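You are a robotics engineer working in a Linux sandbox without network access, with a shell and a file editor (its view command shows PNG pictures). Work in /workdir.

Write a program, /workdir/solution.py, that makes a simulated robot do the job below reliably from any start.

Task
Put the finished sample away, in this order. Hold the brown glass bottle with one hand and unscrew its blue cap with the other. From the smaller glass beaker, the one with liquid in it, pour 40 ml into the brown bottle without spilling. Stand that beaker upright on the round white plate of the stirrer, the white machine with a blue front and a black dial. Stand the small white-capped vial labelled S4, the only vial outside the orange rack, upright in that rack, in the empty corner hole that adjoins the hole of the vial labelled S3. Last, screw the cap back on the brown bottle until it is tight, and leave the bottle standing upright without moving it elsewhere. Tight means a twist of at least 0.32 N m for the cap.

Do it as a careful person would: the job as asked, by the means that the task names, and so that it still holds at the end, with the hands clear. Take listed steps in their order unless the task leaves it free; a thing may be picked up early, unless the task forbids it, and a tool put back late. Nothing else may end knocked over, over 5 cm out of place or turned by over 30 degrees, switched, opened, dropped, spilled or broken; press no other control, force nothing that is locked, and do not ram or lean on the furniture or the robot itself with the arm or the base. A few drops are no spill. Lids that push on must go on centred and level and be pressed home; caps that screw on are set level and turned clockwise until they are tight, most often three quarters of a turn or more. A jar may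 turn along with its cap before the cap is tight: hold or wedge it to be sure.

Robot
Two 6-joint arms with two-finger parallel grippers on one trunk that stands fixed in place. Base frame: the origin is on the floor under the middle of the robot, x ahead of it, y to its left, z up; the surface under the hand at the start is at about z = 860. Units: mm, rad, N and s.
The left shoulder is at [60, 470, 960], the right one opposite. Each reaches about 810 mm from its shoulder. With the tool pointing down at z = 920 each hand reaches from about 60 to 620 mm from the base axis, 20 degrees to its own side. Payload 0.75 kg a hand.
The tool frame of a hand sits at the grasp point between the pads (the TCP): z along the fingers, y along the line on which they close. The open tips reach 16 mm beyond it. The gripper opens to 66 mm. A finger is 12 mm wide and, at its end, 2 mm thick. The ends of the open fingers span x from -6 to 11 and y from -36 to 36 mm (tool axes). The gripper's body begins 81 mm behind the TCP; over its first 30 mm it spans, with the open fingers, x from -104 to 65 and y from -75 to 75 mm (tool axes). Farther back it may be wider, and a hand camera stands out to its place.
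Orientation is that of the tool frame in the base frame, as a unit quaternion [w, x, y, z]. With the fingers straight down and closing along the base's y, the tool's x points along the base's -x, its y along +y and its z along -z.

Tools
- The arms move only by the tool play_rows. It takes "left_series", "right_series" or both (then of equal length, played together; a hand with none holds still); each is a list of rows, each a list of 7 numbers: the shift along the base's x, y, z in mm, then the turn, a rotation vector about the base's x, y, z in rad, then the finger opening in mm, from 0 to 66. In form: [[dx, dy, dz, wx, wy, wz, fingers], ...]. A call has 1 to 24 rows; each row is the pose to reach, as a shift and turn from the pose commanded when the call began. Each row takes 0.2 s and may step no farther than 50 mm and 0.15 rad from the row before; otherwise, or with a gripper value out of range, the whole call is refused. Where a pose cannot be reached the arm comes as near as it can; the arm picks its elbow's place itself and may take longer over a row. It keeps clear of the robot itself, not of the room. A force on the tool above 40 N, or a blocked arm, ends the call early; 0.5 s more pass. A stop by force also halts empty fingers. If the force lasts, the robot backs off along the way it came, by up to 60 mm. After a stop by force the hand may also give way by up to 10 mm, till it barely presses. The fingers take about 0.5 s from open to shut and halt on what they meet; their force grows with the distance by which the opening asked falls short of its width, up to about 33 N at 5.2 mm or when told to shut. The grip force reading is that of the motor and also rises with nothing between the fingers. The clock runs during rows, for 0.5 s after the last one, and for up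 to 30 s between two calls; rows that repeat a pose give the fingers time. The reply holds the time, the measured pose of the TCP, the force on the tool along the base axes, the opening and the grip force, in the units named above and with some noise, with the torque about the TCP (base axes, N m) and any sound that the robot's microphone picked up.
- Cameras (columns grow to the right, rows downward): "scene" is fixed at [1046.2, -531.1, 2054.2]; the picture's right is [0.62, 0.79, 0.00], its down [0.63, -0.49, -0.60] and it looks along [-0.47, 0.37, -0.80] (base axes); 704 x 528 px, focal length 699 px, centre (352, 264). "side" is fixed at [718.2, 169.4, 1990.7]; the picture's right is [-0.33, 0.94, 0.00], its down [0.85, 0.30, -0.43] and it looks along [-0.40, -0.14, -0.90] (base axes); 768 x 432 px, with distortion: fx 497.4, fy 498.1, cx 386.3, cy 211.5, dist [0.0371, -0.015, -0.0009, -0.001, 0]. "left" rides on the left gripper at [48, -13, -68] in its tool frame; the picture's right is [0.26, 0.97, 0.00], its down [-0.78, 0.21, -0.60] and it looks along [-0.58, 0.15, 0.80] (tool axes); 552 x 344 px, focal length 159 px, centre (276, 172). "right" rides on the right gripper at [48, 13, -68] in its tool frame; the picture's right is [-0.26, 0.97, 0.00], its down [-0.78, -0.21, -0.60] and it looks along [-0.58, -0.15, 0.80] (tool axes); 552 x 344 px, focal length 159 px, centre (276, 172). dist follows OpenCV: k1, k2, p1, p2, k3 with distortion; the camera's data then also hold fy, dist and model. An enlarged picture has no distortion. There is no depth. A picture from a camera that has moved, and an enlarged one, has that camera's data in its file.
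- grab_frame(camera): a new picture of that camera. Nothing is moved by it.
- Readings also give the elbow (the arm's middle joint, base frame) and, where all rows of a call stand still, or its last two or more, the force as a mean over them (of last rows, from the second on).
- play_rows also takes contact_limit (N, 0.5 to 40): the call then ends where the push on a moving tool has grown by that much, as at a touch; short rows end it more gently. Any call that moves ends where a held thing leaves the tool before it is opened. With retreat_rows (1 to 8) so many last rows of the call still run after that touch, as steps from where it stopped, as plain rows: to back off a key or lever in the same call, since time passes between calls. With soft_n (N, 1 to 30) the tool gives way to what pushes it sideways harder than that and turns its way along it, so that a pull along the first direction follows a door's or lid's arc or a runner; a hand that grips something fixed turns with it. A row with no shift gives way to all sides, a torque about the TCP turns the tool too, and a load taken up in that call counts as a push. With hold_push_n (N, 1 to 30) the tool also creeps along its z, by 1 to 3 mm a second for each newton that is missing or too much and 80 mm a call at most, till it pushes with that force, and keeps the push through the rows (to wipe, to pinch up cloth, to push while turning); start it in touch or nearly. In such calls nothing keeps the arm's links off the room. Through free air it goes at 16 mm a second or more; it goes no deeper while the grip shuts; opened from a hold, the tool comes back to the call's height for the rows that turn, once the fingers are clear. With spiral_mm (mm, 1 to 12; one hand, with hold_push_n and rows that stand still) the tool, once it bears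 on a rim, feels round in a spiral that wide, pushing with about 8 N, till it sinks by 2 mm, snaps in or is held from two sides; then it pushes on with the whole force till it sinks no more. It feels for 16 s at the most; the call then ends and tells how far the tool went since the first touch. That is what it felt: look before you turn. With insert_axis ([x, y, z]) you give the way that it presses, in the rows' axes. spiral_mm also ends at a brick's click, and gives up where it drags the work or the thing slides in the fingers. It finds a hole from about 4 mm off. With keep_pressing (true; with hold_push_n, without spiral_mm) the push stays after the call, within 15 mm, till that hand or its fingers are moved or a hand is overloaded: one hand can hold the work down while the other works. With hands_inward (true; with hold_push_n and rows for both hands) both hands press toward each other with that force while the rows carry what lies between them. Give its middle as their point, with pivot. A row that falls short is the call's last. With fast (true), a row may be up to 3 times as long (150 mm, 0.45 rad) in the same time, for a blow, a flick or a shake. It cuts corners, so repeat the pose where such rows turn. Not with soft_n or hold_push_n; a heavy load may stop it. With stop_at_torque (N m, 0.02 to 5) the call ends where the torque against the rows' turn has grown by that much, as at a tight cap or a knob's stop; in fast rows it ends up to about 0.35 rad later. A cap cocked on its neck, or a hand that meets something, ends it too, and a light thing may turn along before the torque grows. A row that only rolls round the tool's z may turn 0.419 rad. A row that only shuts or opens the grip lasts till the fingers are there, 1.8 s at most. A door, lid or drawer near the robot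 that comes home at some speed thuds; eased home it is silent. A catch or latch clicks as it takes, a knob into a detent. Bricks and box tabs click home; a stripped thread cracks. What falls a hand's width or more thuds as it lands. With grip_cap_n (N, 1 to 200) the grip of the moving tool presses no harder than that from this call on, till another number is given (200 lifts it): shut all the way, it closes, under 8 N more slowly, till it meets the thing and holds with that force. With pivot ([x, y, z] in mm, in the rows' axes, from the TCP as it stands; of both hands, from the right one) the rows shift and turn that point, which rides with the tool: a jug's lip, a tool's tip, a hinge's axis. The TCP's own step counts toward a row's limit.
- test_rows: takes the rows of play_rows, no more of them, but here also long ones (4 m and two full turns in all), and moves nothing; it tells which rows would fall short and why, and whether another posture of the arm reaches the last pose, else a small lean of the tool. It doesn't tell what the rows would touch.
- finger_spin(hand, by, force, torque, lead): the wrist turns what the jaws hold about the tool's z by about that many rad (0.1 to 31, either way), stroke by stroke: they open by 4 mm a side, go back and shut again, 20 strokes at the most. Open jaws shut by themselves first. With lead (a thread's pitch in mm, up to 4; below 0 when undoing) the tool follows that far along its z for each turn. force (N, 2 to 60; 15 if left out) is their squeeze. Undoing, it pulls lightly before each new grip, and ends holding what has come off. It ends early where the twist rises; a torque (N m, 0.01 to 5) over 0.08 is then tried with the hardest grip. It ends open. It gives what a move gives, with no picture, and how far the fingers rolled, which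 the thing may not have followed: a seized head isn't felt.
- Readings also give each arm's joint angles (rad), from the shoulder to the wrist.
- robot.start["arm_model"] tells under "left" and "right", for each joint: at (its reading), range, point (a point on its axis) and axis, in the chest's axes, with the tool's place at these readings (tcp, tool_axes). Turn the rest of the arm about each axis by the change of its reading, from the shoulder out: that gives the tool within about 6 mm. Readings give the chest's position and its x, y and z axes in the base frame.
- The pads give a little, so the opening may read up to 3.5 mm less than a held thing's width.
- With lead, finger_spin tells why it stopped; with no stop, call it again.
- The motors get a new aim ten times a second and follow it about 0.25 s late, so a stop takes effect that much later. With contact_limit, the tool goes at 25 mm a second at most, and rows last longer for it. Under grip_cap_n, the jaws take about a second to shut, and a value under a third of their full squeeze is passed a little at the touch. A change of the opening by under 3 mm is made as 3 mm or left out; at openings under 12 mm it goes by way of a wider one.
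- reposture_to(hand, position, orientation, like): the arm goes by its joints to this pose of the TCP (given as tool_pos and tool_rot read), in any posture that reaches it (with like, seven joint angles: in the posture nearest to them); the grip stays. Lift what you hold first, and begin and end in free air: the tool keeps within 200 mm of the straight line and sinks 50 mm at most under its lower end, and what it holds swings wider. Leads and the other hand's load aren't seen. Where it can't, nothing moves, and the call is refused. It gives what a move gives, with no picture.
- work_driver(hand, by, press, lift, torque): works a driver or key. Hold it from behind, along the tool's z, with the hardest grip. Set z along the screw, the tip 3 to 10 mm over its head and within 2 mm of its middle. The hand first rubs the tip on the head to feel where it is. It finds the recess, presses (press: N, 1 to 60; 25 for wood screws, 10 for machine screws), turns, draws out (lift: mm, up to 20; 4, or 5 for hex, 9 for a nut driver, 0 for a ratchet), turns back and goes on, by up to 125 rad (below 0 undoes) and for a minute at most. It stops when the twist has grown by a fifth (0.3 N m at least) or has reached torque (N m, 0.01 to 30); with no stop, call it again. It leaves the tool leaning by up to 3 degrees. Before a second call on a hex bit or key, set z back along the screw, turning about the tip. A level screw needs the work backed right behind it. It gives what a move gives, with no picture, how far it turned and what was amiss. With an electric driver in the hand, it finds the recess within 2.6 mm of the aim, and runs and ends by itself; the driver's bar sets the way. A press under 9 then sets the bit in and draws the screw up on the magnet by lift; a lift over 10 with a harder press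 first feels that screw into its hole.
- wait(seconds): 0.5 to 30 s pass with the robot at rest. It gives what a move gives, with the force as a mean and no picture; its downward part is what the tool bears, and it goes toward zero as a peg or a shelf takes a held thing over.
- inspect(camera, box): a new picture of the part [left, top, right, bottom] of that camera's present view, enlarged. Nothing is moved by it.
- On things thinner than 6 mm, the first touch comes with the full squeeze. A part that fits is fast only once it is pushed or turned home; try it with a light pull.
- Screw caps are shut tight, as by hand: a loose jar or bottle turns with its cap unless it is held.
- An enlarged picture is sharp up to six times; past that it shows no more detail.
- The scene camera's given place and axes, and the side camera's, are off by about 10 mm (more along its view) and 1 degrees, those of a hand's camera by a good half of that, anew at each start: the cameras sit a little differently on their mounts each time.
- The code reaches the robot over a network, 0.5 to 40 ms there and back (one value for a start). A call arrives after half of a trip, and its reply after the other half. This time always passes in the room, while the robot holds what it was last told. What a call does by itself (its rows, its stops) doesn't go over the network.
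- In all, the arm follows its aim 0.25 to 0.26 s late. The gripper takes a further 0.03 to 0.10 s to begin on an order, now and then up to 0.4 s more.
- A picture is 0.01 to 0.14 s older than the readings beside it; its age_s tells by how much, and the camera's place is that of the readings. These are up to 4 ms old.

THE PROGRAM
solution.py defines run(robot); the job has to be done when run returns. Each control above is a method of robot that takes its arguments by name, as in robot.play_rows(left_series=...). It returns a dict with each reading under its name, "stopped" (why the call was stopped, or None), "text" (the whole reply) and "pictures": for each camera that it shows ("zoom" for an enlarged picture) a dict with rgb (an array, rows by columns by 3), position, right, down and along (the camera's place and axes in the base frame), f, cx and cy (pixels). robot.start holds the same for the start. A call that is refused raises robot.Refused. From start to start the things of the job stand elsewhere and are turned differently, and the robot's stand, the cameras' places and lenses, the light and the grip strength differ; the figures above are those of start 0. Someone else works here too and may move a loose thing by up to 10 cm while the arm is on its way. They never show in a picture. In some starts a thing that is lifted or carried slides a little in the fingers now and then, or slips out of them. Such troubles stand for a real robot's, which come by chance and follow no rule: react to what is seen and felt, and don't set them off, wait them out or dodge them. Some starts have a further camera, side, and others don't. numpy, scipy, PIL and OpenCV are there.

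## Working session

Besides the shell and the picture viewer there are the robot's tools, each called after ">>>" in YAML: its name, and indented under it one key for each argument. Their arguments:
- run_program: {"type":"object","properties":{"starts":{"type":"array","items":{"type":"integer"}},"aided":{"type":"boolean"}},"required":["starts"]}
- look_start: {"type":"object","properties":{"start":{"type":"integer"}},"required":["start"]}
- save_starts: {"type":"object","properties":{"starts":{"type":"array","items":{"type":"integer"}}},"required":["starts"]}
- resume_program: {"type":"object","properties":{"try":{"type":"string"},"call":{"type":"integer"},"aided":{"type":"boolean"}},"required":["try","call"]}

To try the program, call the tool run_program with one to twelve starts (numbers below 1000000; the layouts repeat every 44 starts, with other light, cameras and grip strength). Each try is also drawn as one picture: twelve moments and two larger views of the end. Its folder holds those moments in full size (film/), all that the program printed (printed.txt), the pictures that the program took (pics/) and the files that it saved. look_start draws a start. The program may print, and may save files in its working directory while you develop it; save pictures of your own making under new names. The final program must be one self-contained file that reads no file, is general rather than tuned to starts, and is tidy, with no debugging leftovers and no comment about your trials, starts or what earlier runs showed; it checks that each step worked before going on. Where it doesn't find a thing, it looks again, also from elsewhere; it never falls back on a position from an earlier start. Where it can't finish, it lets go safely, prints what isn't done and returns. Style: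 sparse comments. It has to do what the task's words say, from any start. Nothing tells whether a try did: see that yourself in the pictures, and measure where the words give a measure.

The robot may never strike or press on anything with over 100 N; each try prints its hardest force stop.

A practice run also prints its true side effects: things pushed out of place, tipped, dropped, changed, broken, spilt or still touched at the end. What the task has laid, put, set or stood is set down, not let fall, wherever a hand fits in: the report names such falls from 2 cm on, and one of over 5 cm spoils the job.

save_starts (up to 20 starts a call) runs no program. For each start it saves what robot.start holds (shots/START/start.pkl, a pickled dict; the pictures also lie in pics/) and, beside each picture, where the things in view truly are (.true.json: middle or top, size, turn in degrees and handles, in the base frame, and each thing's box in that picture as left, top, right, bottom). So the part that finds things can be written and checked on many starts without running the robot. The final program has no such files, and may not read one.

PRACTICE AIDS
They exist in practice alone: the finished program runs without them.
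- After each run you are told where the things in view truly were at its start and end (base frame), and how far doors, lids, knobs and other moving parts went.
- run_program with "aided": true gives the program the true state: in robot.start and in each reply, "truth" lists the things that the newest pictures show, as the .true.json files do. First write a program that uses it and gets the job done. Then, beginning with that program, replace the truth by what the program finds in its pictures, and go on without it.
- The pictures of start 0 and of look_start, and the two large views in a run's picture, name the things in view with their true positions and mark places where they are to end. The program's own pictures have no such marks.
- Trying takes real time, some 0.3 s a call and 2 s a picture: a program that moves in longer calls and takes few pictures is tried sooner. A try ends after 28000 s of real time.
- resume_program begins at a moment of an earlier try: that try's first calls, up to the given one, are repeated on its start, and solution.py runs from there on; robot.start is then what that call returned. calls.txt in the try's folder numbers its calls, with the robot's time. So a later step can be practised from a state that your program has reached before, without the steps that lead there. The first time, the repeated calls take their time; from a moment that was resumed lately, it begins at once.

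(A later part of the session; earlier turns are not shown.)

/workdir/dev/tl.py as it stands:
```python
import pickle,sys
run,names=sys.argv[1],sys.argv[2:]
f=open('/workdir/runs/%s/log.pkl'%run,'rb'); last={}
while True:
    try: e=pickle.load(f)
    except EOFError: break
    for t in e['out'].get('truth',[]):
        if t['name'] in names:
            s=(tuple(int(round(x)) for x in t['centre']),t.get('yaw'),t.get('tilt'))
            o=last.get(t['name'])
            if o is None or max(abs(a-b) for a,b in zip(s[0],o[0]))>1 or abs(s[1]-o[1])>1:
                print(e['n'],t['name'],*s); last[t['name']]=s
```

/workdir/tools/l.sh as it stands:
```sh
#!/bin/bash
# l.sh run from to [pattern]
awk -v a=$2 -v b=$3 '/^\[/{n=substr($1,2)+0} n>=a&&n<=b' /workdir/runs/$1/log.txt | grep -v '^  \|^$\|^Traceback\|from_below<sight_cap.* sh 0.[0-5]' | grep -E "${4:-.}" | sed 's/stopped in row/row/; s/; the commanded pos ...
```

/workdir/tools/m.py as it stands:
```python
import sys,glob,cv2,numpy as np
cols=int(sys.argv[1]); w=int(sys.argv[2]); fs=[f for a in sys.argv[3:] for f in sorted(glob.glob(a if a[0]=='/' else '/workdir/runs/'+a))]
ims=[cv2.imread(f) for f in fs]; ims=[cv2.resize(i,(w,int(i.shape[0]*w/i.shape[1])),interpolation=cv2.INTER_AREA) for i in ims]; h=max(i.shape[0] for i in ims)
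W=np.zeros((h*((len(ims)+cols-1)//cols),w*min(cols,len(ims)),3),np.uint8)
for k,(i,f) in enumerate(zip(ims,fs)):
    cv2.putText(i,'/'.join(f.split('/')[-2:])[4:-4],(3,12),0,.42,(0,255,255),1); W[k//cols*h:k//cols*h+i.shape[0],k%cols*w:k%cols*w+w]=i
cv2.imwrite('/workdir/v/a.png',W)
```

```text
truly, at the start (base frame, mm): lab bottle middle [377.0, -133.0, 928.0], turned -67.0 degrees; small beaker middle [330.0, -295.0, 896.0], turned 145.0 degrees; stirrer plate top [650.0, -220.0, 930.0], turned -90.0 degrees; sample vial middle [350.0, 0.0, 888.0], turned -90.0 degrees; vial rack back third hole top [533.0, 34.0, 864.0], turned -87.0 degrees; cap middle [377.0, -133.0, 989.0], turned -67.0 degrees; fluorescence detector zero key middle [551.0, 540.0, 992.0], slid to -0.0 (shut 0.0, open 1.0); fluorescence detector read key middle [551.0, 540.0, 961.0], slid to -0.0 (shut 0.0, open 1.0); fluorescence detector ok key middle [550.0, 568.0, 953.0], slid to -0.0 (shut 0.0, open 1.0); vial cap middle [350.0, 0.0, 914.0], turned -90.0 degrees; medium beaker middle [485.0, -210.0, 907.0], turned -70.0 degrees; cell lid middle [644.0, 411.0, 1059.0], turned to -0.0 degrees (shut 0.0, open 120.0); bottle cap middle [600.0, -95.0, 1023.0], turned -90.0 degrees; spare eject button middle [636.0, -20.0, 1216.0], slid to -0.0 (shut 0.0, open 2.0); stirrer dial middle [536.0, -259.0, 894.0], turned to 0.0 degrees (shut 0.0, open 180.0); stir bar middle [488.0, -111.0, 864.0], turned -70.0 degrees
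truly, at the end (base frame, mm): lab bottle middle [372.0, -133.0, 928.0], turned -68.0 degrees; small beaker middle [653.0, -219.0, 966.0], turned 135.0 degrees; stirrer plate top [650.0, -220.0, 930.0], turned -90.0 degrees; sample vial middle [535.0, 33.0, 892.0], turned -75.0 degrees; vial rack back third hole top [533.0, 34.0, 864.0], turned -87.0 degrees; measuring cylinder middle [490.0, -540.0, 985.0], turned -90.0 degrees; fluorescence detector zero key middle [551.0, 540.0, 992.0], slid to -0.0 (shut 0.0, open 1.0); fluorescence detector read key middle [551.0, 540.0, 961.0], slid to -0.0 (shut 0.0, open 1.0); sponge middle [475.0, -350.0, 873.0]; mixer cup middle [580.0, -430.0, 951.0], slid to -0.0 (shut 0.0, open 4.0); fluorescence detector ok key middle [550.0, 568.0, 953.0], slid to -0.0 (shut 0.0, open 1.0); cap middle [372.0, -133.0, 989.0], turned -144.0 degrees; cell lid middle [644.0, 411.0, 1059.0], turned to -0.0 degrees (shut 0.0, open 120.0); vortex mixer middle [580.0, -430.0, 899.0], turned -95.0 degrees; medium beaker middle [485.0, -210.0, 907.0], turned -70.0 degrees; glass syringe middle [487.0, 274.0, 865.0], turned 86.0 degrees
truly, parts that move: fluorescence detector zero key slides from 0 (shut) to 1 (open) mm: -0 at the start, -0 to -0 on the way, -0 at the end; fluorescence detector read key slides from 0 (shut) to 1 (open) mm: -0 at the start, -0 to -0 on the way, -0 at the end; fluorescence detector ok key slides from 0 (shut) to 1 (open) mm: -0 at the start, -0 to -0 on the way, -0 at the end; cell lid turns from 0 (shut) to 120 (open) degrees: -0 at the start, -0 to -0 on the way, -0 at the end; spare eject button slides from 0 (shut) to 2 (open) mm: -0 at the start, -0 to -0 on the way, -0 at the end; stirrer dial turns from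 0 (shut) to 180 (open) degrees: 0 at the start, 0 to 0 on the way, 0 at the end; mixer cup slides from 0 (shut) to 4 (open) mm: -0 at the start, -0 to -0 on the way, -0 at the end; spare computer power button slides from 0 (shut) to 2 (open) mm: -0 at the start, -0 to -0 on the way, -0 at the end
Poured 38.9 ml.
DONE [55.0, 16.1] 0.91 8.1

start 180: the program ran to its end; ended at 812 s after 452 calls; force stops 0; side effects: none; picture: runs/057_start180/film.png
truly, at the start (base frame, mm): lab bottle middle [412.0, -63.0, 928.0], turned 157.0 degrees; small beaker middle [386.0, -207.0, 896.0], turned 52.0 degrees; stirrer plate top [700.0, -120.0, 930.0], turned -90.0 degrees; sample vial middle [400.0, 100.0, 888.0], turned -90.0 degrees; vial rack back third hole top [583.0, 134.0, 864.0], turned -87.0 degrees; cap middle [412.0, -63.0, 989.0], turned 157.0 degrees; fluorescence detector zero key middle [601.0, 640.0, 992.0], slid to -0.0 (shut 0.0, open 1.0); medium beaker middle [535.0, -110.0, 907.0], turned -70.0 degrees; glass syringe middle [537.0, 374.0, 865.0], turned 86.0 degrees; fluorescence detector read key middle [601.0, 640.0, 961.0], slid to -0.0 (shut 0.0, open 1.0); sponge middle [525.0, -250.0, 873.0]; cell lid middle [694.0, 511.0, 1059.0], turned to -0.0 degrees (shut 0.0, open 120.0); syringe plunger middle [531.0, 296.0, 865.0], slid to -0.0 (shut 0.0, open 60.0); sealed reference cell middle [608.0, 389.0, 891.0], turned -94.0 degrees; fluorescence detector ok key middle [600.0, 668.0, 953.0], slid to -0.0 (shut 0.0, open 1.0); sealed reference cell middle [606.0, 363.0, 891.0], turned -94.0 degrees
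truly, at the end (base frame, mm): lab bottle middle [405.0, -64.0, 928.0], turned 152.0 degrees; small beaker middle [699.0, -120.0, 966.0], turned 42.0 degrees; stirrer plate top [700.0, -120.0, 930.0], turned -90.0 degrees; sample vial middle [585.0, 133.0, 892.0], turned -75.0 degrees; vial rack back third hole top [582.0, 134.0, 864.0], turned -87.0 degrees; measuring cylinder middle [540.0, -440.0, 985.0], turned -90.0 degrees; jar lid middle [535.0, -620.0, 929.0], turned -100.0 degrees; glass syringe middle [537.0, 374.0, 865.0], turned 86.0 degrees; weighing dish middle [538.0, -535.0, 871.0], turned -90.0 degrees; syringe plunger middle [531.0, 296.0, 865.0], slid to -0.0 (shut 0.0, open 60.0); mixer cup middle [630.0, -330.0, 951.0], slid to -0.0 (shut 0.0, open 4.0); vial cap middle [537.0, 216.0, 918.0], turned -100.0 degrees; fluorescence detector zero key middle [601.0, 640.0, 992.0], slid to -0.0 (shut 0.0, open 1.0); salt jar middle [535.0, -620.0, 896.0], turned -100.0 degrees; sealed reference cell middle [608.0, 389.0, 891.0], turned -94.0 degrees; sponge middle [525.0, -250.0, 873.0]
truly, parts that move: fluorescence detector zero key slides from 0 (shut) to 1 (open) mm: -0 at the start, -0 to -0 on the way, -0 at the end; fluorescence detector read key slides from 0 (shut) to 1 (open) mm: -0 at the start, -0 to -0 on the way, -0 at the end; cell lid turns from 0 (shut) to 120 (open) degrees: -0 at the start, -0 to -0 on the way, -0 at the end; syringe plunger slides from 0 (shut) to 60 (open) mm: -0 at the start, -0 to -0 on the way, -0 at the end; fluorescence detector ok key slides from 0 (shut) to 1 (open) mm: -0 at the start, -0 to -0 on the way, -0 at the end; stirrer dial turns from 0 (shut) to 180 (open) degrees: 0 at the start, 0 to 0 on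 the way, 0 at the end; mixer cup slides from 0 (shut) to 4 (open) mm: -0 at the start, -0 to -0 on the way, -0 at the end; spare eject button slides from 0 (shut) to 2 (open) mm: -0 at the start, -0 to -0 on the way, -0 at the end
Poured 39.9 ml.
DONE [54.5, 14.7] 0.88 7.6

start 181: the program ran to its end; ended at 722 s after 423 calls; force stops 0; side effects: none; picture: runs/057_start181/film.png
truly, at the start (base frame, mm): lab bottle middle [329.0, -216.0, 928.0], turned 31.0 degrees; small beaker middle [371.0, -355.0, 896.0], turned -53.0 degrees; stirrer plate top [650.0, -270.0, 930.0], turned -90.0 degrees; sample vial middle [350.0, -50.0, 888.0], turned -90.0 degrees; vial rack back third hole top [533.0, -16.0, 864.0], turned -87.0 degrees; cap middle [329.0, -216.0, 989.0], turned 31.0 degrees; fluorescence detector ex key middle [550.0, 510.0, 999.0], slid to -0.0 (shut 0.0, open 1.0); fluorescence detector digit three key middle [550.0, 527.0, 999.0], slid to -0.0 (shut 0.0, open 1.0); fluorescence detector zero key middle [551.0, 490.0, 992.0], slid to -0.0 (shut 0.0, open 1.0); fluorescence detector read key middle [551.0, 490.0, 961.0], slid to -0.0 (shut 0.0, open 1.0); fluorescence detector ok key middle [550.0, 518.0, 953.0], slid to -0.0 (shut 0.0, open 1.0); cell lid middle [644.0, 361.0, 1059.0], turned to -0.0 degrees (shut 0.0, open 120.0); medium beaker middle [485.0, -260.0, 907.0], turned -70.0 degrees; sponge middle [475.0, -400.0, 873.0]; measuring cylinder middle [490.0, -590.0, 985.0], turned -90.0 degrees; stirrer dial middle [536.0, -309.0, 894.0], turned to 0.0 degrees (shut 0.0, open 180.0)
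truly, at the end (base frame, mm): lab bottle middle [328.0, -213.0, 928.0], turned 34.0 degrees; small beaker middle [648.0, -269.0, 966.0], turned -52.0 degrees; stirrer plate top [650.0, -270.0, 930.0], turned -90.0 degrees; sample vial middle [535.0, -18.0, 892.0], turned -75.0 degrees; vial rack back third hole top [533.0, -16.0, 864.0], turned -87.0 degrees; cap middle [328.0, -213.0, 989.0], turned -130.0 degrees; fluorescence detector ex key middle [550.0, 510.0, 999.0], slid to -0.0 (shut 0.0, open 1.0); fluorescence detector zero key middle [551.0, 490.0, 992.0], slid to -0.0 (shut 0.0, open 1.0); fluorescence detector digit three key middle [550.0, 527.0, 999.0], slid to -0.0 (shut 0.0, open 1.0); measuring cylinder middle [490.0, -590.0, 985.0], turned -90.0 degrees; sponge middle [475.0, -400.0, 873.0]; fluorescence detector read key middle [551.0, 490.0, 961.0], slid to -0.0 (shut 0.0, open 1.0); fluorescence detector ok key middle [550.0, 518.0, 953.0], slid to -0.0 (shut 0.0, open 1.0); mixer cup middle [580.0, -480.0, 951.0], slid to -0.0 (shut 0.0, open 4.0); medium beaker middle [485.0, -260.0, 907.0], turned -70.0 degrees; stirrer dial middle [535.0, -309.0, 894.0], turned to 0.0 degrees (shut 0.0, open 180.0)
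truly, parts that move: fluorescence detector ex key slides from 0 (shut) to 1 (open) mm: -0 at the start, -0 to -0 on the way, -0 at the end; fluorescence detector digit three key slides from 0 (shut) to 1 (open) mm: -0 at the start, -0 to -0 on the way, -0 at the end; fluorescence detector zero key slides from 0 (shut) to 1 (open) mm: -0 at the start, -0 to -0 on the way, -0 at the end; fluorescence detector read key slides from 0 (shut) to 1 (open) mm: -0 at the start, -0 to -0 on the way, -0 at the end; fluorescence detector ok key slides from 0 (shut) to 1 (open) mm: -0 at the start, -0 to -0 on the way, -0 at the end; cell lid turns from 0 (shut) to 120 (open) degrees: -0 at the start, -0 to -0 on the way, -0 at the end; stirrer dial turns from 0 (shut) to 180 (open) degrees: 0 at the start, 0 to 0 on the way, 0 at the end; mixer cup slides from 0 (shut) to 4 (open) mm: -0 at the start, -0 to -0 on the way, -0 at the end
Poured 42.8 ml.
DONE [58.1, 15.4] 0.91 9.6

start 182: the program ran to its end; ended at 1004 s after 543 calls; force stops 2, the hardest at 40 N; side effects: none; picture: runs/057_start182/film.png
truly, at the start (base frame, mm): lab bottle middle [439.0, -91.0, 928.0], turned -41.0 degrees; small beaker middle [441.0, -309.0, 896.0], turned -90.0 degrees; stirrer plate top [700.0, -220.0, 930.0], turned -90.0 degrees; sample vial middle [400.0, 0.0, 888.0], turned -90.0 degrees; vial rack back third hole top [583.0, 34.0, 864.0], turned -87.0 degrees; cap middle [439.0, -91.0, 989.0], turned -41.0 degrees; fluorescence detector zero key middle [601.0, 540.0, 992.0], slid to -0.0 (shut 0.0, open 1.0); fluorescence detector ex key middle [600.0, 560.0, 999.0], slid to -0.0 (shut 0.0, open 1.0); fluorescence detector read key middle [601.0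, 540.0, 961.0], slid to -0.0 (shut 0.0, open 1.0); vial cap middle [400.0, 0.0, 914.0], turned -90.0 degrees; fluorescence detector ok key middle [600.0, 568.0, 953.0], slid to -0.0 (shut 0.0, open 1.0); medium beaker middle [535.0, -210.0, 907.0], turned -70.0 degrees; cell lid middle [694.0, 411.0, 1059.0], turned to -0.0 degrees (shut 0.0, open 120.0); bottle cap middle [650.0, -95.0, 1023.0], turned -90.0 degrees; glass syringe middle [537.0, 274.0, 865.0], turned 86.0 degrees; sponge middle [525.0, -350.0, 873.0]
truly, at the end (base frame, mm): lab bottle middle [442.0, -84.0, 928.0], turned -43.0 degrees; small beaker middle [698.0, -217.0, 966.0], turned -91.0 degrees; stirrer plate top [700.0, -220.0, 930.0], turned -90.0 degrees; sample vial middle [585.0, 34.0, 892.0], turned -76.0 degrees; vial rack back third hole top [583.0, 34.0, 864.0], turned -87.0 degrees; measuring cylinder middle [540.0, -540.0, 985.0], turned -90.0 degrees; fluorescence detector zero key middle [601.0, 540.0, 992.0], slid to -0.0 (shut 0.0, open 1.0); fluorescence detector ex key middle [600.0, 560.0, 999.0], slid to -0.0 (shut 0.0, open 1.0); sponge middle [525.0, -350.0, 873.0]; fluorescence detector read key middle [601.0, 540.0, 961.0], slid to -0.0 (shut 0.0, open 1.0); mixer cup middle [630.0, -430.0, 951.0], slid to -0.0 (shut 0.0, open 4.0); fluorescence detector ok key middle [600.0, 568.0, 953.0], slid to -0.0 (shut 0.0, open 1.0); cell lid middle [694.0, 411.0, 1059.0], turned to -0.0 degrees (shut 0.0, open 120.0); medium beaker middle [535.0, -210.0, 907.0], turned -70.0 degrees; cap middle [442.0, -84.0, 989.0], turned -177.0 degrees; glass syringe middle [537.0, 274.0, 865.0], turned 86.0 degrees
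truly, parts that move: fluorescence detector zero key slides from 0 (shut) to 1 (open) mm: -0 at the start, -0 to -0 on the way, -0 at the end; fluorescence detector ex key slides from 0 (shut) to 1 (open) mm: -0 at the start, -0 to -0 on the way, -0 at the end; fluorescence detector read key slides from 0 (shut) to 1 (open) mm: -0 at the start, -0 to -0 on the way, -0 at the end; fluorescence detector ok key slides from 0 (shut) to 1 (open) mm: -0 at the start, -0 to -0 on the way, -0 at the end; cell lid turns from 0 (shut) to 120 (open) degrees: -0 at the start, -0 to -0 on the way, -0 at the end; stirrer dial turns from 0 (shut) to 180 (open) degrees: 0 at the start, 0 to 0 on the way, 0 at the end; mixer cup slides from 0 (shut) to 4 (open) mm: -0 at the start, -0 to -0 on the way, -0 at the end; spare eject button slides from 0 (shut) to 2 (open) mm: -0 at the start, -0 to -0 on the way, -0 at the end
Poured 40.3 ml.
DONE [55.6, 17.4, 15.3] 0.92 9.5

start 183: the program ran to its end; ended at 730 s after 431 calls; force stops 0; side effects: none; picture: runs/057_start183/film.png
truly, at the start (base frame, mm): lab bottle middle [352.0, -205.0, 928.0], turned 8.0 degrees; small beaker middle [368.0, -353.0, 896.0], turned -58.0 degrees; stirrer plate top [650.0, -270.0, 930.0], turned -90.0 degrees; sample vial middle [350.0, -50.0, 888.0], turned -90.0 degrees; vial rack back third hole top [533.0, -16.0, 864.0], turned -87.0 degrees; cap middle [352.0, -205.0, 989.0], turned 8.0 degrees; fluorescence detector digit three key middle [550.0, 527.0, 999.0], slid to -0.0 (shut 0.0, open 1.0); fluorescence detector zero key middle [551.0, 490.0, 992.0], slid to -0.0 (shut 0.0, open 1.0); fluorescence detector digit two key middle [549.0, 544.0, 999.0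], slid to -0.0 (shut 0.0, open 1.0); fluorescence detector read key middle [551.0, 490.0, 961.0], slid to -0.0 (shut 0.0, open 1.0); fluorescence detector ok key middle [550.0, 518.0, 953.0], slid to -0.0 (shut 0.0, open 1.0); medium beaker middle [485.0, -260.0, 907.0], turned -70.0 degrees; bottle cap middle [600.0, -145.0, 1023.0], turned -90.0 degrees; cell lid middle [644.0, 361.0, 1059.0], turned to -0.0 degrees (shut 0.0, open 120.0); vial cap middle [350.0, -50.0, 914.0], turned -90.0 degrees; stirrer dial middle [536.0, -309.0, 894.0], turned to 0.0 degrees (shut 0.0, open 180.0)
truly, at the end (base frame, mm): lab bottle middle [349.0, -208.0, 928.0], turned 8.0 degrees; small beaker middle [647.0, -269.0, 966.0], turned -57.0 degrees; stirrer plate top [650.0, -270.0, 930.0], turned -90.0 degrees; sample vial middle [533.0, -18.0, 892.0], turned -75.0 degrees; vial rack back third hole top [533.0, -16.0, 864.0], turned -87.0 degrees; cap middle [349.0, -208.0, 989.0], turned -102.0 degrees; fluorescence detector zero key middle [551.0, 490.0, 992.0], slid to -0.0 (shut 0.0, open 1.0); fluorescence detector digit three key middle [550.0, 527.0, 999.0], slid to -0.0 (shut 0.0, open 1.0); fluorescence detector digit two key middle [549.0, 544.0, 999.0], slid to -0.0 (shut 0.0, open 1.0); measuring cylinder middle [490.0, -590.0, 985.0], turned -90.0 degrees; fluorescence detector read key middle [551.0, 490.0, 961.0], slid to -0.0 (shut 0.0, open 1.0); sponge middle [475.0, -400.0, 873.0]; fluorescence detector ok key middle [550.0, 518.0, 953.0], slid to -0.0 (shut 0.0, open 1.0); mixer cup middle [580.0, -480.0, 951.0], slid to -0.0 (shut 0.0, open 4.0); medium beaker middle [485.0, -260.0, 907.0], turned -70.0 degrees; cell lid middle [644.0, 361.0, 1059.0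], turned to -0.0 degrees (shut 0.0, open 120.0)
truly, parts that move: fluorescence detector digit three key slides from 0 (shut) to 1 (open) mm: -0 at the start, -0 to -0 on the way, -0 at the end; fluorescence detector zero key slides from 0 (shut) to 1 (open) mm: -0 at the start, -0 to -0 on the way, -0 at the end; fluorescence detector digit two key slides from 0 (shut) to 1 (open) mm: -0 at the start, -0 to -0 on the way, -0 at the end; fluorescence detector read key slides from 0 (shut) to 1 (open) mm: -0 at the start, -0 to -0 on the way, -0 at the end; fluorescence detector ok key slides from 0 (shut) to 1 (open) mm: -0 at the start, -0 to -0 on the way, -0 at the end; cell lid turns from 0 (shut) to 120 (open) degrees: -0 at the start, -0 to -0 on the way, -0 at the end; stirrer dial turns from 0 (shut) to 180 (open) degrees: 0 at the start, 0 to 0 on the way, 0 at the end; mixer cup slides from 0 (shut) to 4 (open) mm: -0 at the start, -0 to -0 on the way, -0 at the end
Poured 38.7 ml.
DONE [55.7, 17.0] 1.05 8.8

start 184: the program ran to its end; ended at 1018 s after 659 calls; force stops 0; side effects: beaker tipped; spilled 52 ml or g; something was spilt; picture: runs/057_start184/film.png
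truly, at the start (base frame, mm): lab bottle middle [344.0, -157.0, 928.0], turned -132.0 degrees; small beaker middle [407.0, -262.0, 896.0], turned -42.0 degrees; stirrer plate top [700.0, -170.0, 930.0], turned -90.0 degrees; sample vial middle [400.0, 50.0, 888.0], turned -90.0 degrees; vial rack back third hole top [583.0, 84.0, 864.0], turned -87.0 degrees; cap middle [344.0, -157.0, 989.0], turned -132.0 degrees; fluorescence detector zero key middle [601.0, 590.0, 992.0], slid to -0.0 (shut 0.0, open 1.0); fluorescence detector read key middle [601.0, 590.0, 961.0], slid to -0.0 (shut 0.0, open 1.0); fluorescence detector ok key middle [600.0, 618.0, 953.0], slid to -0.0 (shut 0.0, open 1.0); medium beaker middle [535.0, -160.0, 907.0], turned -70.0 degrees; vial cap middle [400.0, 50.0, 914.0], turned -90.0 degrees; cell lid middle [694.0, 461.0, 1059.0], turned to -0.0 degrees (shut 0.0, open 120.0); glass syringe middle [537.0, 324.0, 865.0], turned 86.0 degrees; sponge middle [525.0, -300.0, 873.0]; sealed reference cell middle [608.0, 339.0, 891.0], turned -94.0 degrees; stirrer dial middle [586.0, -209.0, 894.0], turned to 0.0 degrees (shut 0.0, open 180.0)
truly, at the end (base frame, mm): lab bottle middle [343.0, -156.0, 928.0], turned -134.0 degrees; small beaker middle [431.0, -191.0, 885.0], turned -50.0 degrees; stirrer plate top [700.0, -170.0, 930.0], turned -90.0 degrees; sample vial middle [400.0, 50.0, 888.0], turned -90.0 degrees; vial rack back third hole top [583.0, 84.0, 864.0], turned -87.0 degrees; cap middle [353.0, -434.0, 873.0], turned -148.0 degrees; measuring cylinder middle [540.0, -490.0, 985.0], turned -90.0 degrees; fluorescence detector zero key middle [601.0, 590.0, 992.0], slid to -0.0 (shut 0.0, open 1.0); sponge middle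 [525.0, -300.0, 873.0]; mixer cup middle [630.0, -380.0, 951.0], slid to -0.0 (shut 0.0, open 4.0); glass syringe middle [537.0, 324.0, 865.0], turned 86.0 degrees; fluorescence detector read key middle [601.0, 590.0, 961.0], slid to -0.0 (shut 0.0, open 1.0); jar lid middle [535.0, -670.0, 929.0], turned -100.0 degrees; weighing dish middle [538.0, -585.0, 871.0], turned -90.0 degrees; cell lid middle [694.0, 461.0, 1059.0], turned to -0.0 degrees (shut 0.0, open 120.0); fluorescence detector ok key middle [600.0, 618.0, 953.0], slid to -0.0 (shut 0.0, open 1.0)
truly, parts that move: fluorescence detector zero key slides from 0 (shut) to 1 (open) mm: -0 at the start, -0 to -0 on the way, -0 at the end; fluorescence detector read key slides from 0 (shut) to 1 (open) mm: -0 at the start, -0 to -0 on the way, -0 at the end; fluorescence detector ok key slides from 0 (shut) to 1 (open) mm: -0 at the start, -0 to -0 on the way, -0 at the end; cell lid turns from 0 (shut) to 120 (open) degrees: -0 at the start, -0 to -0 on the way, -0 at the end; stirrer dial turns from 0 (shut) to 180 (open) degrees: 0 at the start, 0 to 0 on the way, 0 at the end; mixer cup slides from 0 (shut) to 4 (open) mm: -0 at the start, -0 to -0 on the way, -0 at the end; spare eject button slides from 0 (shut) to 2 (open) mm: -0 at the start, -0 to -0 on the way, -0 at the end; syringe plunger slides from 0 (shut) to 60 (open) mm: -0 at the start, -0 to -0 on the way, -0 at the end
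FAIL pour 154 Slipped('the small beaker slipped from the right hand')
FAIL pour 207 Failed('the small beaker is not to be found')
FAIL pour 259 Failed('the small beaker is not to be found')
searched small beaker 310
searched small beaker 351
searched small beaker 392
FAIL pour 392 Failed('the small beaker does not show clearly')
searched small beaker 441
searched small beaker 482
searched small beaker 524
FAIL pour 524 Failed('the small beaker does not show clearly')
searched small beaker 573
searched small beaker 614
searched small beaker 655
FAIL pour 655 Failed('the small beaker does not show clearly')

start 185: the program ran to its end; ended at 838 s after 498 calls; force stops 0; side effects: none; picture: runs/057_start185/film.png
truly, at the start (base frame, mm): lab bottle middle [362.0, -53.0, 928.0], turned -29.0 degrees; small beaker middle [412.0, -175.0, 896.0], turned 137.0 degrees; stirrer plate top [700.0, -120.0, 930.0], turned -90.0 degrees; sample vial middle [400.0, 100.0, 888.0], turned -90.0 degrees; vial rack back third hole top [583.0, 134.0, 864.0], turned -87.0 degrees; measuring cylinder middle [540.0, -440.0, 985.0], turned -90.0 degrees; jar lid middle [535.0, -620.0, 929.0], turned -100.0 degrees; weighing dish middle [538.0, -535.0, 871.0], turned -90.0 degrees; fluorescence detector zero key middle [601.0, 641.0, 992.0], slid to -0.0 (shut 0.0, open 1.0); salt jar middle [535.0, -620.0, 896.0], turned -100.0 degrees; glass syringe middle [537.0, 374.0, 865.0], turned 86.0 degrees; fluorescence detector read key middle [601.0, 641.0, 961.0], slid to -0.0 (shut 0.0, open 1.0); cell lid middle [694.0, 511.0, 1059.0], turned to -0.0 degrees (shut 0.0, open 120.0); bottle cap middle [560.0, -735.0, 983.0], turned -80.0 degrees; syringe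 plunger middle [531.0, 296.0, 865.0], slid to -0.0 (shut 0.0, open 60.0); mixer cup middle [630.0, -330.0, 951.0], slid to -0.0 (shut 0.0, open 4.0)
truly, at the end (base frame, mm): lab bottle middle [359.0, -48.0, 928.0], turned -30.0 degrees; small beaker middle [703.0, -119.0, 966.0], turned 131.0 degrees; stirrer plate top [700.0, -120.0, 930.0], turned -90.0 degrees; sample vial middle [582.0, 133.0, 892.0], turned -76.0 degrees; vial rack back third hole top [582.0, 134.0, 864.0], turned -87.0 degrees; measuring cylinder middle [540.0, -440.0, 985.0], turned -90.0 degrees; jar lid middle [535.0, -620.0, 929.0], turned -100.0 degrees; weighing dish middle [538.0, -535.0, 871.0], turned -90.0 degrees; glass syringe middle [537.0, 374.0, 865.0], turned 86.0 degrees; mixer cup middle [630.0, -330.0, 951.0], slid to -0.0 (shut 0.0, open 4.0); salt jar middle [535.0, -620.0, 896.0], turned -100.0 degrees; syringe plunger middle [531.0, 296.0, 865.0], slid to -0.0 (shut 0.0, open 60.0); sponge middle [525.0, -250.0, 873.0]; vial cap middle [536.0, 216.0, 918.0], turned -100.0 degrees; fluorescence detector zero key middle [601.0, 641.0, 992.0], slid to -0.0 (shut 0.0, open 1.0); sealed reference cell middle [608.0, 389.0, 891.0], turned -94.0 degrees
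truly, parts that move: fluorescence detector zero key slides from 0 (shut) to 1 (open) mm: -0 at the start, -0 to -0 on the way, -0 at the end; fluorescence detector read key slides from 0 (shut) to 1 (open) mm: -0 at the start, -0 to -0 on the way, -0 at the end; cell lid turns from 0 (shut) to 120 (open) degrees: -0 at the start, -0 to -0 on the way, -0 at the end; syringe plunger slides from 0 (shut) to 60 (open) mm: -0 at the start, -0 to -0 on the way, -0 at the end; mixer cup slides from 0 (shut) to 4 (open) mm: -0 at the start, -0 to -0 on the way, -0 at the end; fluorescence detector ok key slides from 0 (shut) to 1 (open) mm: -0 at the start, -0 to -0 on the way, -0 at the end; stirrer dial turns from 0 (shut) to 180 (open) degrees: 0 at the start, 0 to 0 on the way, 0 at the end; spare eject button slides from 0 (shut) to 2 (open) mm: -0 at the start, -0 to -0 on the way, -0 at the end
FAIL pour 167 Failed('the bottle is not seen under the beaker')
Poured 41.0 ml.
DONE [59.3, 59.4, 18.3] 1.02 7.5

start 186: the program ran to its end; ended at 719 s after 425 calls; force stops 0; side effects: none; picture: runs/057_start186/film.png
truly, at the start (base frame, mm): lab bottle middle [316.0, -110.0, 928.0], turned 26.0 degrees; small beaker middle [415.0, -247.0, 896.0], turned -63.0 degrees; stirrer plate top [700.0, -170.0, 930.0], turned -90.0 degrees; sample vial middle [400.0, 50.0, 888.0], turned -90.0 degrees; vial rack back third hole top [583.0, 84.0, 864.0], turned -87.0 degrees; cap middle [316.0, -110.0, 989.0], turned 26.0 degrees; fluorescence detector zero key middle [601.0, 591.0, 992.0], slid to -0.0 (shut 0.0, open 1.0); fluorescence detector read key middle [601.0, 591.0, 961.0], slid to -0.0 (shut 0.0, open 1.0); fluorescence detector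 ok key middle [600.0, 619.0, 953.0], slid to -0.0 (shut 0.0, open 1.0); medium beaker middle [535.0, -160.0, 907.0], turned -70.0 degrees; vial cap middle [400.0, 50.0, 914.0], turned -90.0 degrees; cell lid middle [694.0, 461.0, 1059.0], turned to -0.0 degrees (shut 0.0, open 120.0); glass syringe middle [537.0, 324.0, 865.0], turned 86.0 degrees; sponge middle [525.0, -300.0, 873.0]; sealed reference cell middle [608.0, 339.0, 891.0], turned -94.0 degrees; stirrer dial middle [586.0, -209.0, 894.0], turned to 0.0 degrees (shut 0.0, open 180.0)
truly, at the end (base frame, mm): lab bottle middle [316.0, -105.0, 928.0], turned 30.0 degrees; small beaker middle [698.0, -168.0, 966.0], turned -71.0 degrees; stirrer plate top [700.0, -170.0, 930.0], turned -90.0 degrees; sample vial middle [584.0, 83.0, 892.0], turned -75.0 degrees; vial rack back third hole top [583.0, 85.0, 864.0], turned -87.0 degrees; measuring cylinder middle [540.0, -490.0, 985.0], turned -90.0 degrees; fluorescence detector zero key middle [601.0, 591.0, 992.0], slid to -0.0 (shut 0.0, open 1.0); cap middle [316.0, -105.0, 989.0], turned -19.0 degrees; sponge middle [525.0, -300.0, 873.0]; mixer cup middle [630.0, -380.0, 951.0], slid to -0.0 (shut 0.0, open 4.0); fluorescence detector read key middle [601.0, 591.0, 961.0], slid to -0.0 (shut 0.0, open 1.0); glass syringe middle [537.0, 324.0, 865.0], turned 86.0 degrees; jar lid middle [535.0, -670.0, 929.0], turned -100.0 degrees; weighing dish middle [538.0, -585.0, 871.0], turned -90.0 degrees; cell lid middle [694.0, 461.0, 1059.0], turned to -0.0 degrees (shut 0.0, open 120.0); fluorescence detector ok key middle [600.0, 619.0, 953.0], slid to -0.0 (shut 0.0, open 1.0)
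truly, parts that move: fluorescence detector zero key slides from 0 (shut) to 1 (open) mm: -0 at the start, -0 to -0 on the way, -0 at the end; fluorescence detector read key slides from 0 (shut) to 1 (open) mm: -0 at the start, -0 to -0 on the way, -0 at the end; fluorescence detector ok key slides from 0 (shut) to 1 (open) mm: -0 at the start, -0 to -0 on the way, -0 at the end; cell lid turns from 0 (shut) to 120 (open) degrees: -0 at the start, -0 to -0 on the way, -0 at the end; stirrer dial turns from 0 (shut) to 180 (open) degrees: 0 at the start, 0 to 0 on the way, 0 at the end; mixer cup slides from 0 (shut) to 4 (open) mm: -0 at the start, -0 to -0 on the way, -0 at the end; spare eject button slides from 0 (shut) to 2 (open) mm: -0 at the start, -0 to -0 on the way, -0 at the end; syringe plunger slides from 0 (shut) to 60 (open) mm: -0 at the start, -0 to -0 on the way, -0 at the end
Poured 38.6 ml.
DONE [57.1, 18.5] 0.92 7.5

start 187: the program ran to its end; ended at 902 s after 508 calls; force stops 0; side effects: none; picture: runs/057_start187/film.png
truly, at the start (base frame, mm): lab bottle middle [425.0, -2.0, 928.0], turned -142.0 degrees; small beaker middle [435.0, -213.0, 896.0], turned -28.0 degrees; stirrer plate top [700.0, -120.0, 930.0], turned -90.0 degrees; sample vial middle [400.0, 100.0, 888.0], turned -90.0 degrees; vial rack back third hole top [583.0, 134.0, 864.0], turned -87.0 degrees; measuring cylinder middle [540.0, -440.0, 985.0], turned -90.0 degrees; jar lid middle [535.0, -620.0, 929.0], turned -100.0 degrees; weighing dish middle [538.0, -535.0, 871.0], turned -90.0 degrees; fluorescence detector zero key middle [601.0, 641.0, 992.0], slid to -0.0 (shut 0.0, open 1.0); salt jar middle [535.0, -620.0, 896.0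], turned -100.0 degrees; fluorescence detector ex key middle [600.0, 660.0, 999.0], slid to -0.0 (shut 0.0, open 1.0); glass syringe middle [537.0, 374.0, 865.0], turned 86.0 degrees; fluorescence detector em key middle [600.0, 660.0, 984.0], slid to -0.0 (shut 0.0, open 1.0); fluorescence detector digit three key middle [600.0, 677.0, 999.0], slid to -0.0 (shut 0.0, open 1.0); fluorescence detector read key middle [601.0, 641.0, 961.0], slid to -0.0 (shut 0.0, open 1.0); fluorescence detector ce key middle [600.0, 660.0, 968.0], slid to -0.0 (shut 0.0, open 1.0)
truly, at the end (base frame, mm): lab bottle middle [423.0, -4.0, 928.0], turned -143.0 degrees; small beaker middle [697.0, -119.0, 966.0], turned -34.0 degrees; stirrer plate top [700.0, -120.0, 930.0], turned -90.0 degrees; sample vial middle [583.0, 133.0, 892.0], turned -75.0 degrees; vial rack back third hole top [583.0, 134.0, 864.0], turned -87.0 degrees; measuring cylinder middle [540.0, -440.0, 985.0], turned -90.0 degrees; jar lid middle [535.0, -620.0, 929.0], turned -100.0 degrees; glass syringe middle [537.0, 374.0, 865.0], turned 86.0 degrees; weighing dish middle [538.0, -535.0, 871.0], turned -90.0 degrees; syringe plunger middle [531.0, 296.0, 865.0], slid to -0.0 (shut 0.0, open 60.0); vial cap middle [537.0, 216.0, 918.0], turned -100.0 degrees; fluorescence detector zero key middle [601.0, 641.0, 992.0], slid to -0.0 (shut 0.0, open 1.0); mixer cup middle [630.0, -330.0, 951.0], slid to -0.0 (shut 0.0, open 4.0); salt jar middle [535.0, -620.0, 896.0], turned -100.0 degrees; sealed reference cell middle [608.0, 389.0, 891.0], turned -94.0 degrees; sealed reference cell middle [606.0, 363.0, 891.0], turned -94.0 degrees
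truly, parts that move: fluorescence detector zero key slides from 0 (shut) to 1 (open) mm: -0 at the start, -0 to -0 on the way, -0 at the end; fluorescence detector ex key slides from 0 (shut) to 1 (open) mm: -0 at the start, -0 to -0 on the way, -0 at the end; fluorescence detector em key slides from 0 (shut) to 1 (open) mm: -0 at the start, -0 to -0 on the way, -0 at the end; fluorescence detector digit three key slides from 0 (shut) to 1 (open) mm: -0 at the start, -0 to -0 on the way, -0 at the end; fluorescence detector read key slides from 0 (shut) to 1 (open) mm: -0 at the start, -0 to -0 on the way, -0 at the end; fluorescence detector ce key slides from 0 (shut) to 1 (open) mm: -0 at the start, -0 to -0 on the way, -0 at the end; cell lid turns from 0 (shut) to 120 (open) degrees: -0 at the start, -0 to -0 on the way, -0 at the end; fluorescence detector digit six key slides from 0 (shut) to 1 (open) mm: -0 at the start, -0 to -0 on the way, -0 at the end
Poured 40.9 ml.
DONE [55.3, 14.4] 0.88 8.0
```

```bash
cd /workdir && W=230 tools/l.sh 057_start176 262 312; cd dev && python3 tl.py 057_start176 'small beaker' | tail -25
```

```text
[262 t480] fit Beaker confirm<measure<g sh 0.63 [433.6 -270. -0.9] moved [-1.1 1.4 -0.9] tilt0.0 err [-7.4 2. -0.9]
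[262 t480] Beaker.content 17.60
[262 t480] fit Beaker confirm<measure<g sh 0.70 [435.8 -270.9 -0.9] moved [2.2 -0.9 -0.9] tilt0.0 err [-5.2 1.1 -0.9]
[262 t480] Beaker.content 19.19
[262 t480] fit Beaker confirm<measure<g sh 0.60 [434.6 -271.4 0.9] moved [-1.2 -0.5 0.9] tilt0.0 err [-6.4 0.6 0.9]
[262 t480] Beaker.content 17.26
[262 t480] Pouring.measure 17.60
[262 t480] ===== 3 stand
[266 t487] fit Plate confirm<inspect<look_at sh 0.92 [694.4 -219.3 -0.5] moved [2.9 1.2 -0.5] tilt0.0 err [-5.6 0.7 -0.5]
[271 t491] fit Beaker confirm<inspect<carry_to_plate sh 0.69 [435.7 -270.8 -0.8] moved [1. 0.6 -0.8] tilt0.0 err [-5.3 1.2 -0.8]
[273 t494] fit Bottle mind n37 sh 0.78 [331.3 -190.2 -0. ] moved [-1.5 1.8 -0. ] tilt0.0 err [-6.7 0.8 -0. ]
[274 t494] fit Beaker confirm<inspect<carry_to_plate sh 0.62 [434.8 -271.4 1.1] moved [-0.9 -0.6 1.1] tilt0.0 err [-6.2 0.6 1.1]
[276 t498] fit Bottle mind n55 sh 0.71 [331.3 -190. -0.1] moved [-1.5 2. -0.1] tilt0.0 err [-6.7 1. -0.1]
[278 t501] fit Bottle mind n70 sh 0.74 [331.3 -189.8 -0.2] moved [-1.6 2.2 -0.3] tilt0.0 err [-6.7 1.2 -0.2]
[280 t504] fit Beaker confirm<lift<carry_to_plate sh 0.62 [435.4 -270.9 -0.2] moved [0.6 0.6 -0.2] tilt0.0 err [-5.6 1.1 -0.2]
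[285 t513] shut right small beaker 50.70 [436.6 -271.5 39. ]
[287 t515] review Beaker lift<carry_to_plate NEW turn [0.3 -32.1 -0. ] foot [-8.3 -0.4 21.8] err [-3. 1.9 2.3] tilt 32.31 28
[287 t515] Traceback (most recent call last):
<run_path>.Failed: the small beaker has slid in the fingers
[296 t528] review Beaker put<set_aside NEW turn [0.3 -78.1 0.1] foot [-35.2 -0.4 21.2] err [-2.2 3. -4.6] tilt 45.60 1
[304 t545] ease put 17.64 [15.2 9.2 8.8] T+0.04 [437.9 -269. 1.8]
219 small beaker (306, -222, 1057) 150.0 29
223 small beaker (305, -225, 1018) 142.0 70
227 small beaker (306, -223, 1022) 139.0 77
229 small beaker (306, -223, 1028) 151.0 28
230 small beaker (306, -223, 1061) 151.0 28
231 small beaker (465, -253, 1129) 136.0 20
232 small beaker (437, -274, 1047) 144.0 1
234 small beaker (437, -274, 934) 143.0 1
238 small beaker (439, -274, 907) 143.0 0
239 small beaker (439, -275, 902) 143.0 1
240 small beaker (440, -275, 899) 143.0 1
241 small beaker (440, -273, 896) 144.0 0
286 small beaker (441, -270, 924) 140.0 28
290 small beaker (442, -270, 958) 140.0 28
291 small beaker (439, -273, 1022) 140.0 32
293 small beaker (438, -276, 948) 144.0 2
294 small beaker (435, -273, 948) 144.0 1
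297 small beaker (440, -270, 914) 139.0 47
298 small beaker (441, -272, 913) 139.0 47
299 small beaker (441, -271, 910) 139.0 46
300 small beaker (440, -270, 907) 139.0 46
302 small beaker (441, -270, 905) 140.0 46
304 small beaker (442, -270, 903) 140.0 45
306 small beaker (466, -260, 885) 131.0 90
307 small beaker (473, -269, 885) 133.0 89
```

```bash
cd /workdir && W=230 tools/l.sh 057_start184 128 160; cd dev && python3 tl.py 057_start184 'small beaker' | tail -12; cat calls.py
```

```text
[130 t270] fit Bottle confirm<confirm<g sh 0.62 [349.3 -150.7 1.4] moved [1.4 -0.4 1.4] tilt0.0 err [6.3 5.3 1.4]
[130 t270] Bottle.confirm True False blue -30.56
[130 t270] ===== 2 pour
[132 t271] fit Bottle confirm<confirm<g sh 0.60 [349.2 -150.9 1.3] moved [-0. -0.2 1.3] tilt0.0 err [6.2 5.1 1.3]
[132 t271] Bottle.confirm True False blue -32.55
[138 t276] fit Beaker confirm<inspect<measure sh 0.73 [414.7 -257.1 -0.4] moved [0.7 0.9 -0.4] tilt0.0 err [7.7 4.9 -0.4]
[140 t278] fit Bottle mind n90 sh 0.37 [347.8 -150.2 1. ] moved [-1.5 0.7 -0.3] tilt0.0 err [4.8 5.8 1. ]
[141 t278] fit Beaker confirm<inspect<measure sh 0.73 [413.4 -258.2 2.1] moved [-1.3 -1.1 2.1] tilt0.0 err [6.4 3.8 2.1]
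[142 t278] fit Beaker confirm<measure<g sh 0.53 [412.9 -257.1 -1. ] moved [-0.6 1.1 -1. ] tilt0.0 err [5.9 4.9 -1. ]
[142 t278] Beaker.content 53.60
[142 t278] fit Beaker confirm<measure<g sh 0.74 [414.7 -257.1 -0.4] moved [1.8 -0. -0.4] tilt0.0 err [7.7 4.9 -0.4]
[142 t278] Beaker.content 58.37
[142 t278] fit Beaker confirm<measure<g sh 0.72 [413.4 -258.2 2.1] moved [-1.3 -1.2 2.1] tilt0.0 err [6.4 3.8 2.1]
[142 t278] Beaker.content 54.45
[142 t278] Pouring.measure 54.45
[142 t278] Pouring.plan_pour 0.54 0.00 0.83 spout 2.44
[144 t281] fit Bottle mind n90 sh 0.58 [347.7 -150.2 1.1] moved [-1.5 0.7 -0.2] tilt0.0 err [4.7 5.8 1.1]
[146 t283] fit Bottle mind n90 sh 0.57 [347.7 -150.2 1.1] moved [-1.5 0.7 -0.2] tilt0.0 err [4.7 5.8 1.1]
[148 t286] fit Beaker confirm<lift<pour sh 0.60 [414.6 -257. 0.9] moved [1.1 1.2 0.9] tilt0.0 err [7.6 5. 0.9]
[151 t291] shut right small beaker 50.00 [417.3 -257.6 39.5]
[153 t293] review Beaker lift<pour same err [6.2 5.7 1. ] tilt 0.18 0
[154 t296] right follow<line<reach<rise stop: row 6 (right hand): the held thing left the tool [-0.2 -0.4 -0.9] T-0.05 w0.0 [415. -250.4 114.8] ['stopped in row 6 (right hand): the held thing left the tool; the commanded pose is n
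[154 t296] Traceback (most recent call last):
<run_path>.Slipped: the small beaker slipped from the right hand
0 small beaker (407, -262, 896) -42.0 0
151 small beaker (409, -263, 896) -43.0 0
152 small beaker (408, -261, 936) -42.0 0
154 small beaker (435, -196, 885) -49.0 89
155 small beaker (433, -193, 885) -50.0 89
157 small beaker (431, -191, 885) -50.0 89
from dbg import *
run,side,a,b=sys.argv[1],sys.argv[2],int(sys.argv[3]),int(sys.argv[4]); names=sys.argv[5:]
f=open('/workdir/runs/%s/log.pkl'%run,'rb')
while True:
    try: e=pickle.load(f)
    except EOFError: break
    if a<=e['n']<=b and side+'_tool_pos' in e['out']:
        o=e['out']; rows=e['kw'].get(side+'_series')
        print(e['n'],'t%.1f'%o['t'],len(rows) if rows else '-',np.array(rows[-1]) if rows else '',np.array(o[side+'_tool_pos'])-[0,0,860],'w',o[side+'_grip_width'],'F',np.array(o[side+'_ft_force']),'q',' '.join('%.2f'%x for x in np.array(o[side+'_joint angles'])[[0,1,3,4,5,6]]),(o['stopped'] or '')[:50],*[(t['centre'],t['yaw'],t['tilt']) for t in o.get('truth',[]) if t['name'] in names])
```

```bash
cd /workdir && ls runs/057_start176/*r_Beaker* && cat dev/dbg.py && cat dev/trk3.py && python3 tools/m.py 2 700 '057_start176/f287_r_Beaker.jpg' '057_start176/f296_r_Beaker.jpg'
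```

```text
runs/057_start176/f157_r_Beaker.jpg
runs/057_start176/f157_r_Beaker.vw
runs/057_start176/f162_r_Beaker.jpg
runs/057_start176/f162_r_Beaker.vw
runs/057_start176/f165_r_Beaker.jpg
runs/057_start176/f165_r_Beaker.vw
runs/057_start176/f167_r_Beaker.jpg
runs/057_start176/f167_r_Beaker.vw
runs/057_start176/f179_r_Beaker.jpg
runs/057_start176/f179_r_Beaker.vw
runs/057_start176/f215_r_Beaker.jpg
runs/057_start176/f215_r_Beaker.vw
runs/057_start176/f220_r_Beaker.jpg
runs/057_start176/f220_r_Beaker.vw
runs/057_start176/f224_r_Beaker.jpg
runs/057_start176/f224_r_Beaker.vw
runs/057_start176/f226_r_Beaker.jpg
runs/057_start176/f226_r_Beaker.vw
runs/057_start176/f237_r_Beaker.jpg
runs/057_start176/f237_r_Beaker.vw
runs/057_start176/f287_r_Beaker.jpg
runs/057_start176/f287_r_Beaker.vw
runs/057_start176/f296_r_Beaker.jpg
runs/057_start176/f296_r_Beaker.vw
import sys; sys.path.insert(0,'/workdir/dev')
from prog import *
import prog, glob
def view(path):
    with open(path if path[0]=='/' else '/workdir/runs/'+path+'.vw','rb') as f:
        u=prog._U(f); u.robot=None; v=u.load()[1]; v.signals={}; return v
def logs(run):
    out=[]
    with open('/workdir/runs/'+run+'/log.pkl','rb') as f:
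        while True:
            try: out.append(pickle.load(f))
            except EOFError: return out
def circ(c,r,n=90):
    a=np.linspace(0,2*np.pi,n); return np.array(c)+r*np.c_[np.cos(a),np.sin(a),0*a]
def overlay(v,curves,scale=1,col=(255,0,0)):
    im=cv2.resize(v.rgb,None,fx=scale,fy=scale,interpolation=cv2.INTER_CUBIC).copy()
    for c in curves:
        for p in v.project(c)*scale-.5: 
            if abs(p).max()<5000: cv2.circle(im,(int(p[0]*16),int(p[1]*16)),10,col,-1,cv2.LINE_AA,4)
    return im
def show(ims,cols=3,w=640,out='/workdir/v/a.png'):
    ims=[cv2.resize(i,(w,int(i.shape[0]*w/i.shape[1])),interpolation=cv2.INTER_AREA) for i in ims]; h=max(i.shape[0] for i in ims)
    W=np.zeros((h*((len(ims)+cols-1)//cols),w*min(cols,len(ims)),3),np.uint8)
    for k,i in enumerate(ims): W[k//cols*h:k//cols*h+i.shape[0],k%cols*w:k%cols*w+w]=i if i.ndim==3 else i[...,None]
    cv2.imwrite(out,W[...,::-1])
DS=[2,3,5,11,13,14,16,19,25,31,35]
def data(s):
    b,L,R,D=restore(None,'020_start%d/data'%s); A={'left':L,'right':R}
    def fresh(v): v.signals={}; return v
    for a,v in D['cal']: fresh(v)
    D['views']=[fresh(v.placed(*A[a].eye(v.q))) for a,v in D['cal']]+[fresh(b.overview)]
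    for k in ('ks','br','bl','rack','vial','label'):
        if k in D: fresh(D[k])
    for v in D['k']: fresh(v)
    return b,L,R,D
def drawfit(v,edges,p,R=np.eye(3),reach=1.5,scale=1.5):
    im=cv2.resize(v.rgb,None,fx=scale,fy=scale,interpolation=cv2.INTER_CUBIC).copy(); place=lambda c:p+c@R.T
    def dots(uv,col,r):
        for q in uv*scale-.5:
            if abs(q).max()<5000: cv2.circle(im,(int(q[0]*16),int(q[1]*16)),r,col,-1,cv2.LINE_AA,4)
    for e in edges:
        dots(v.project(place(e.points(lambda c:v.project(place(c))))),(255,0,0),14)
        dots(e.seek(v,place,reach)[1],(0,255,0),14)
    return im
from dbg import *
from scipy.optimize import minimize
B=Beaker()
def analyse(view,axes,foot):
    def seat(x):
        swing = turn(np.radians([x[4], x[0], 0]))
        up = swing @ axes[:, 2]
        return swing @ axes, swing @ foot - np.outer(x[1], up) + np.outer(x[2], np.cross([0, 1, 0], up)) + [0, x[3], 0]
    def misfit(x):
        aligned = np.mean([edge.alignment(view, *seat(x)) for edge in B.edges], axis=0)
        return 4e-5 * x[0] ** 2 + 0.0012 * x[2] ** 2 + 0.004 * (x[3] ** 2 + x[4] ** 2) - aligned
    def refined(x):
        return minimize(lambda y: misfit(y)[0], x, method='Nelder-Mead', options=dict(initial_simplex=np.vstack([x, x + np.eye(5)]), xatol=0.1, fatol=1e-3))
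    drops, depths = np.mgrid[-9:42, -9:10].reshape(2, -1)
    turns = np.arange(-46, 19, 2)
    M = np.array([misfit([a, drops, depths, 0, 0]) for a in turns])
    i, j = np.unravel_index(M.argmin(), M.shape)
    best = refined(np.array([turns[i], drops[j], depths[j], 0, 0], float))
    d,e=np.mgrid[-2:2.1:0.5,-3:3.1:0.5].reshape(2,-1)
    near=[(misfit([0,d,e,y,0]),y) for y in (-1,-0.5,0,0.5,1)]
    m,y=min(near,key=lambda n:n[0].min()); k=m.argmin()
    return best.x,best.fun,misfit(np.zeros(5))[0],m[k],np.array([d[k],e[k],y]),seat(best.x)
def intool(v):
    R,p=v.tool; return v.placed(R.T@v.R,R.T@(v.p-p))
if __name__=='__main__':
  for f in sorted(sum([glob.glob('/workdir/runs/%s/f*_r_Beaker.vw'%a) for a in sys.argv[1:]],[])):
    v=view(f); x,b,z,n,nx,(ax,ft)=analyse(intool(v),*v.seat); R,p=v.tool
    t=lambda a:np.degrees(np.arccos((R@a)[2,2]))
    print(f[18:-12],x,'best %.2f zero %.2f near %.2f'%(b,z,n),nx,'tilt old %.1f new %.1f true %s'%(t(v.seat[0]),t(ax),v.truth and v.truth['tilt']))
```

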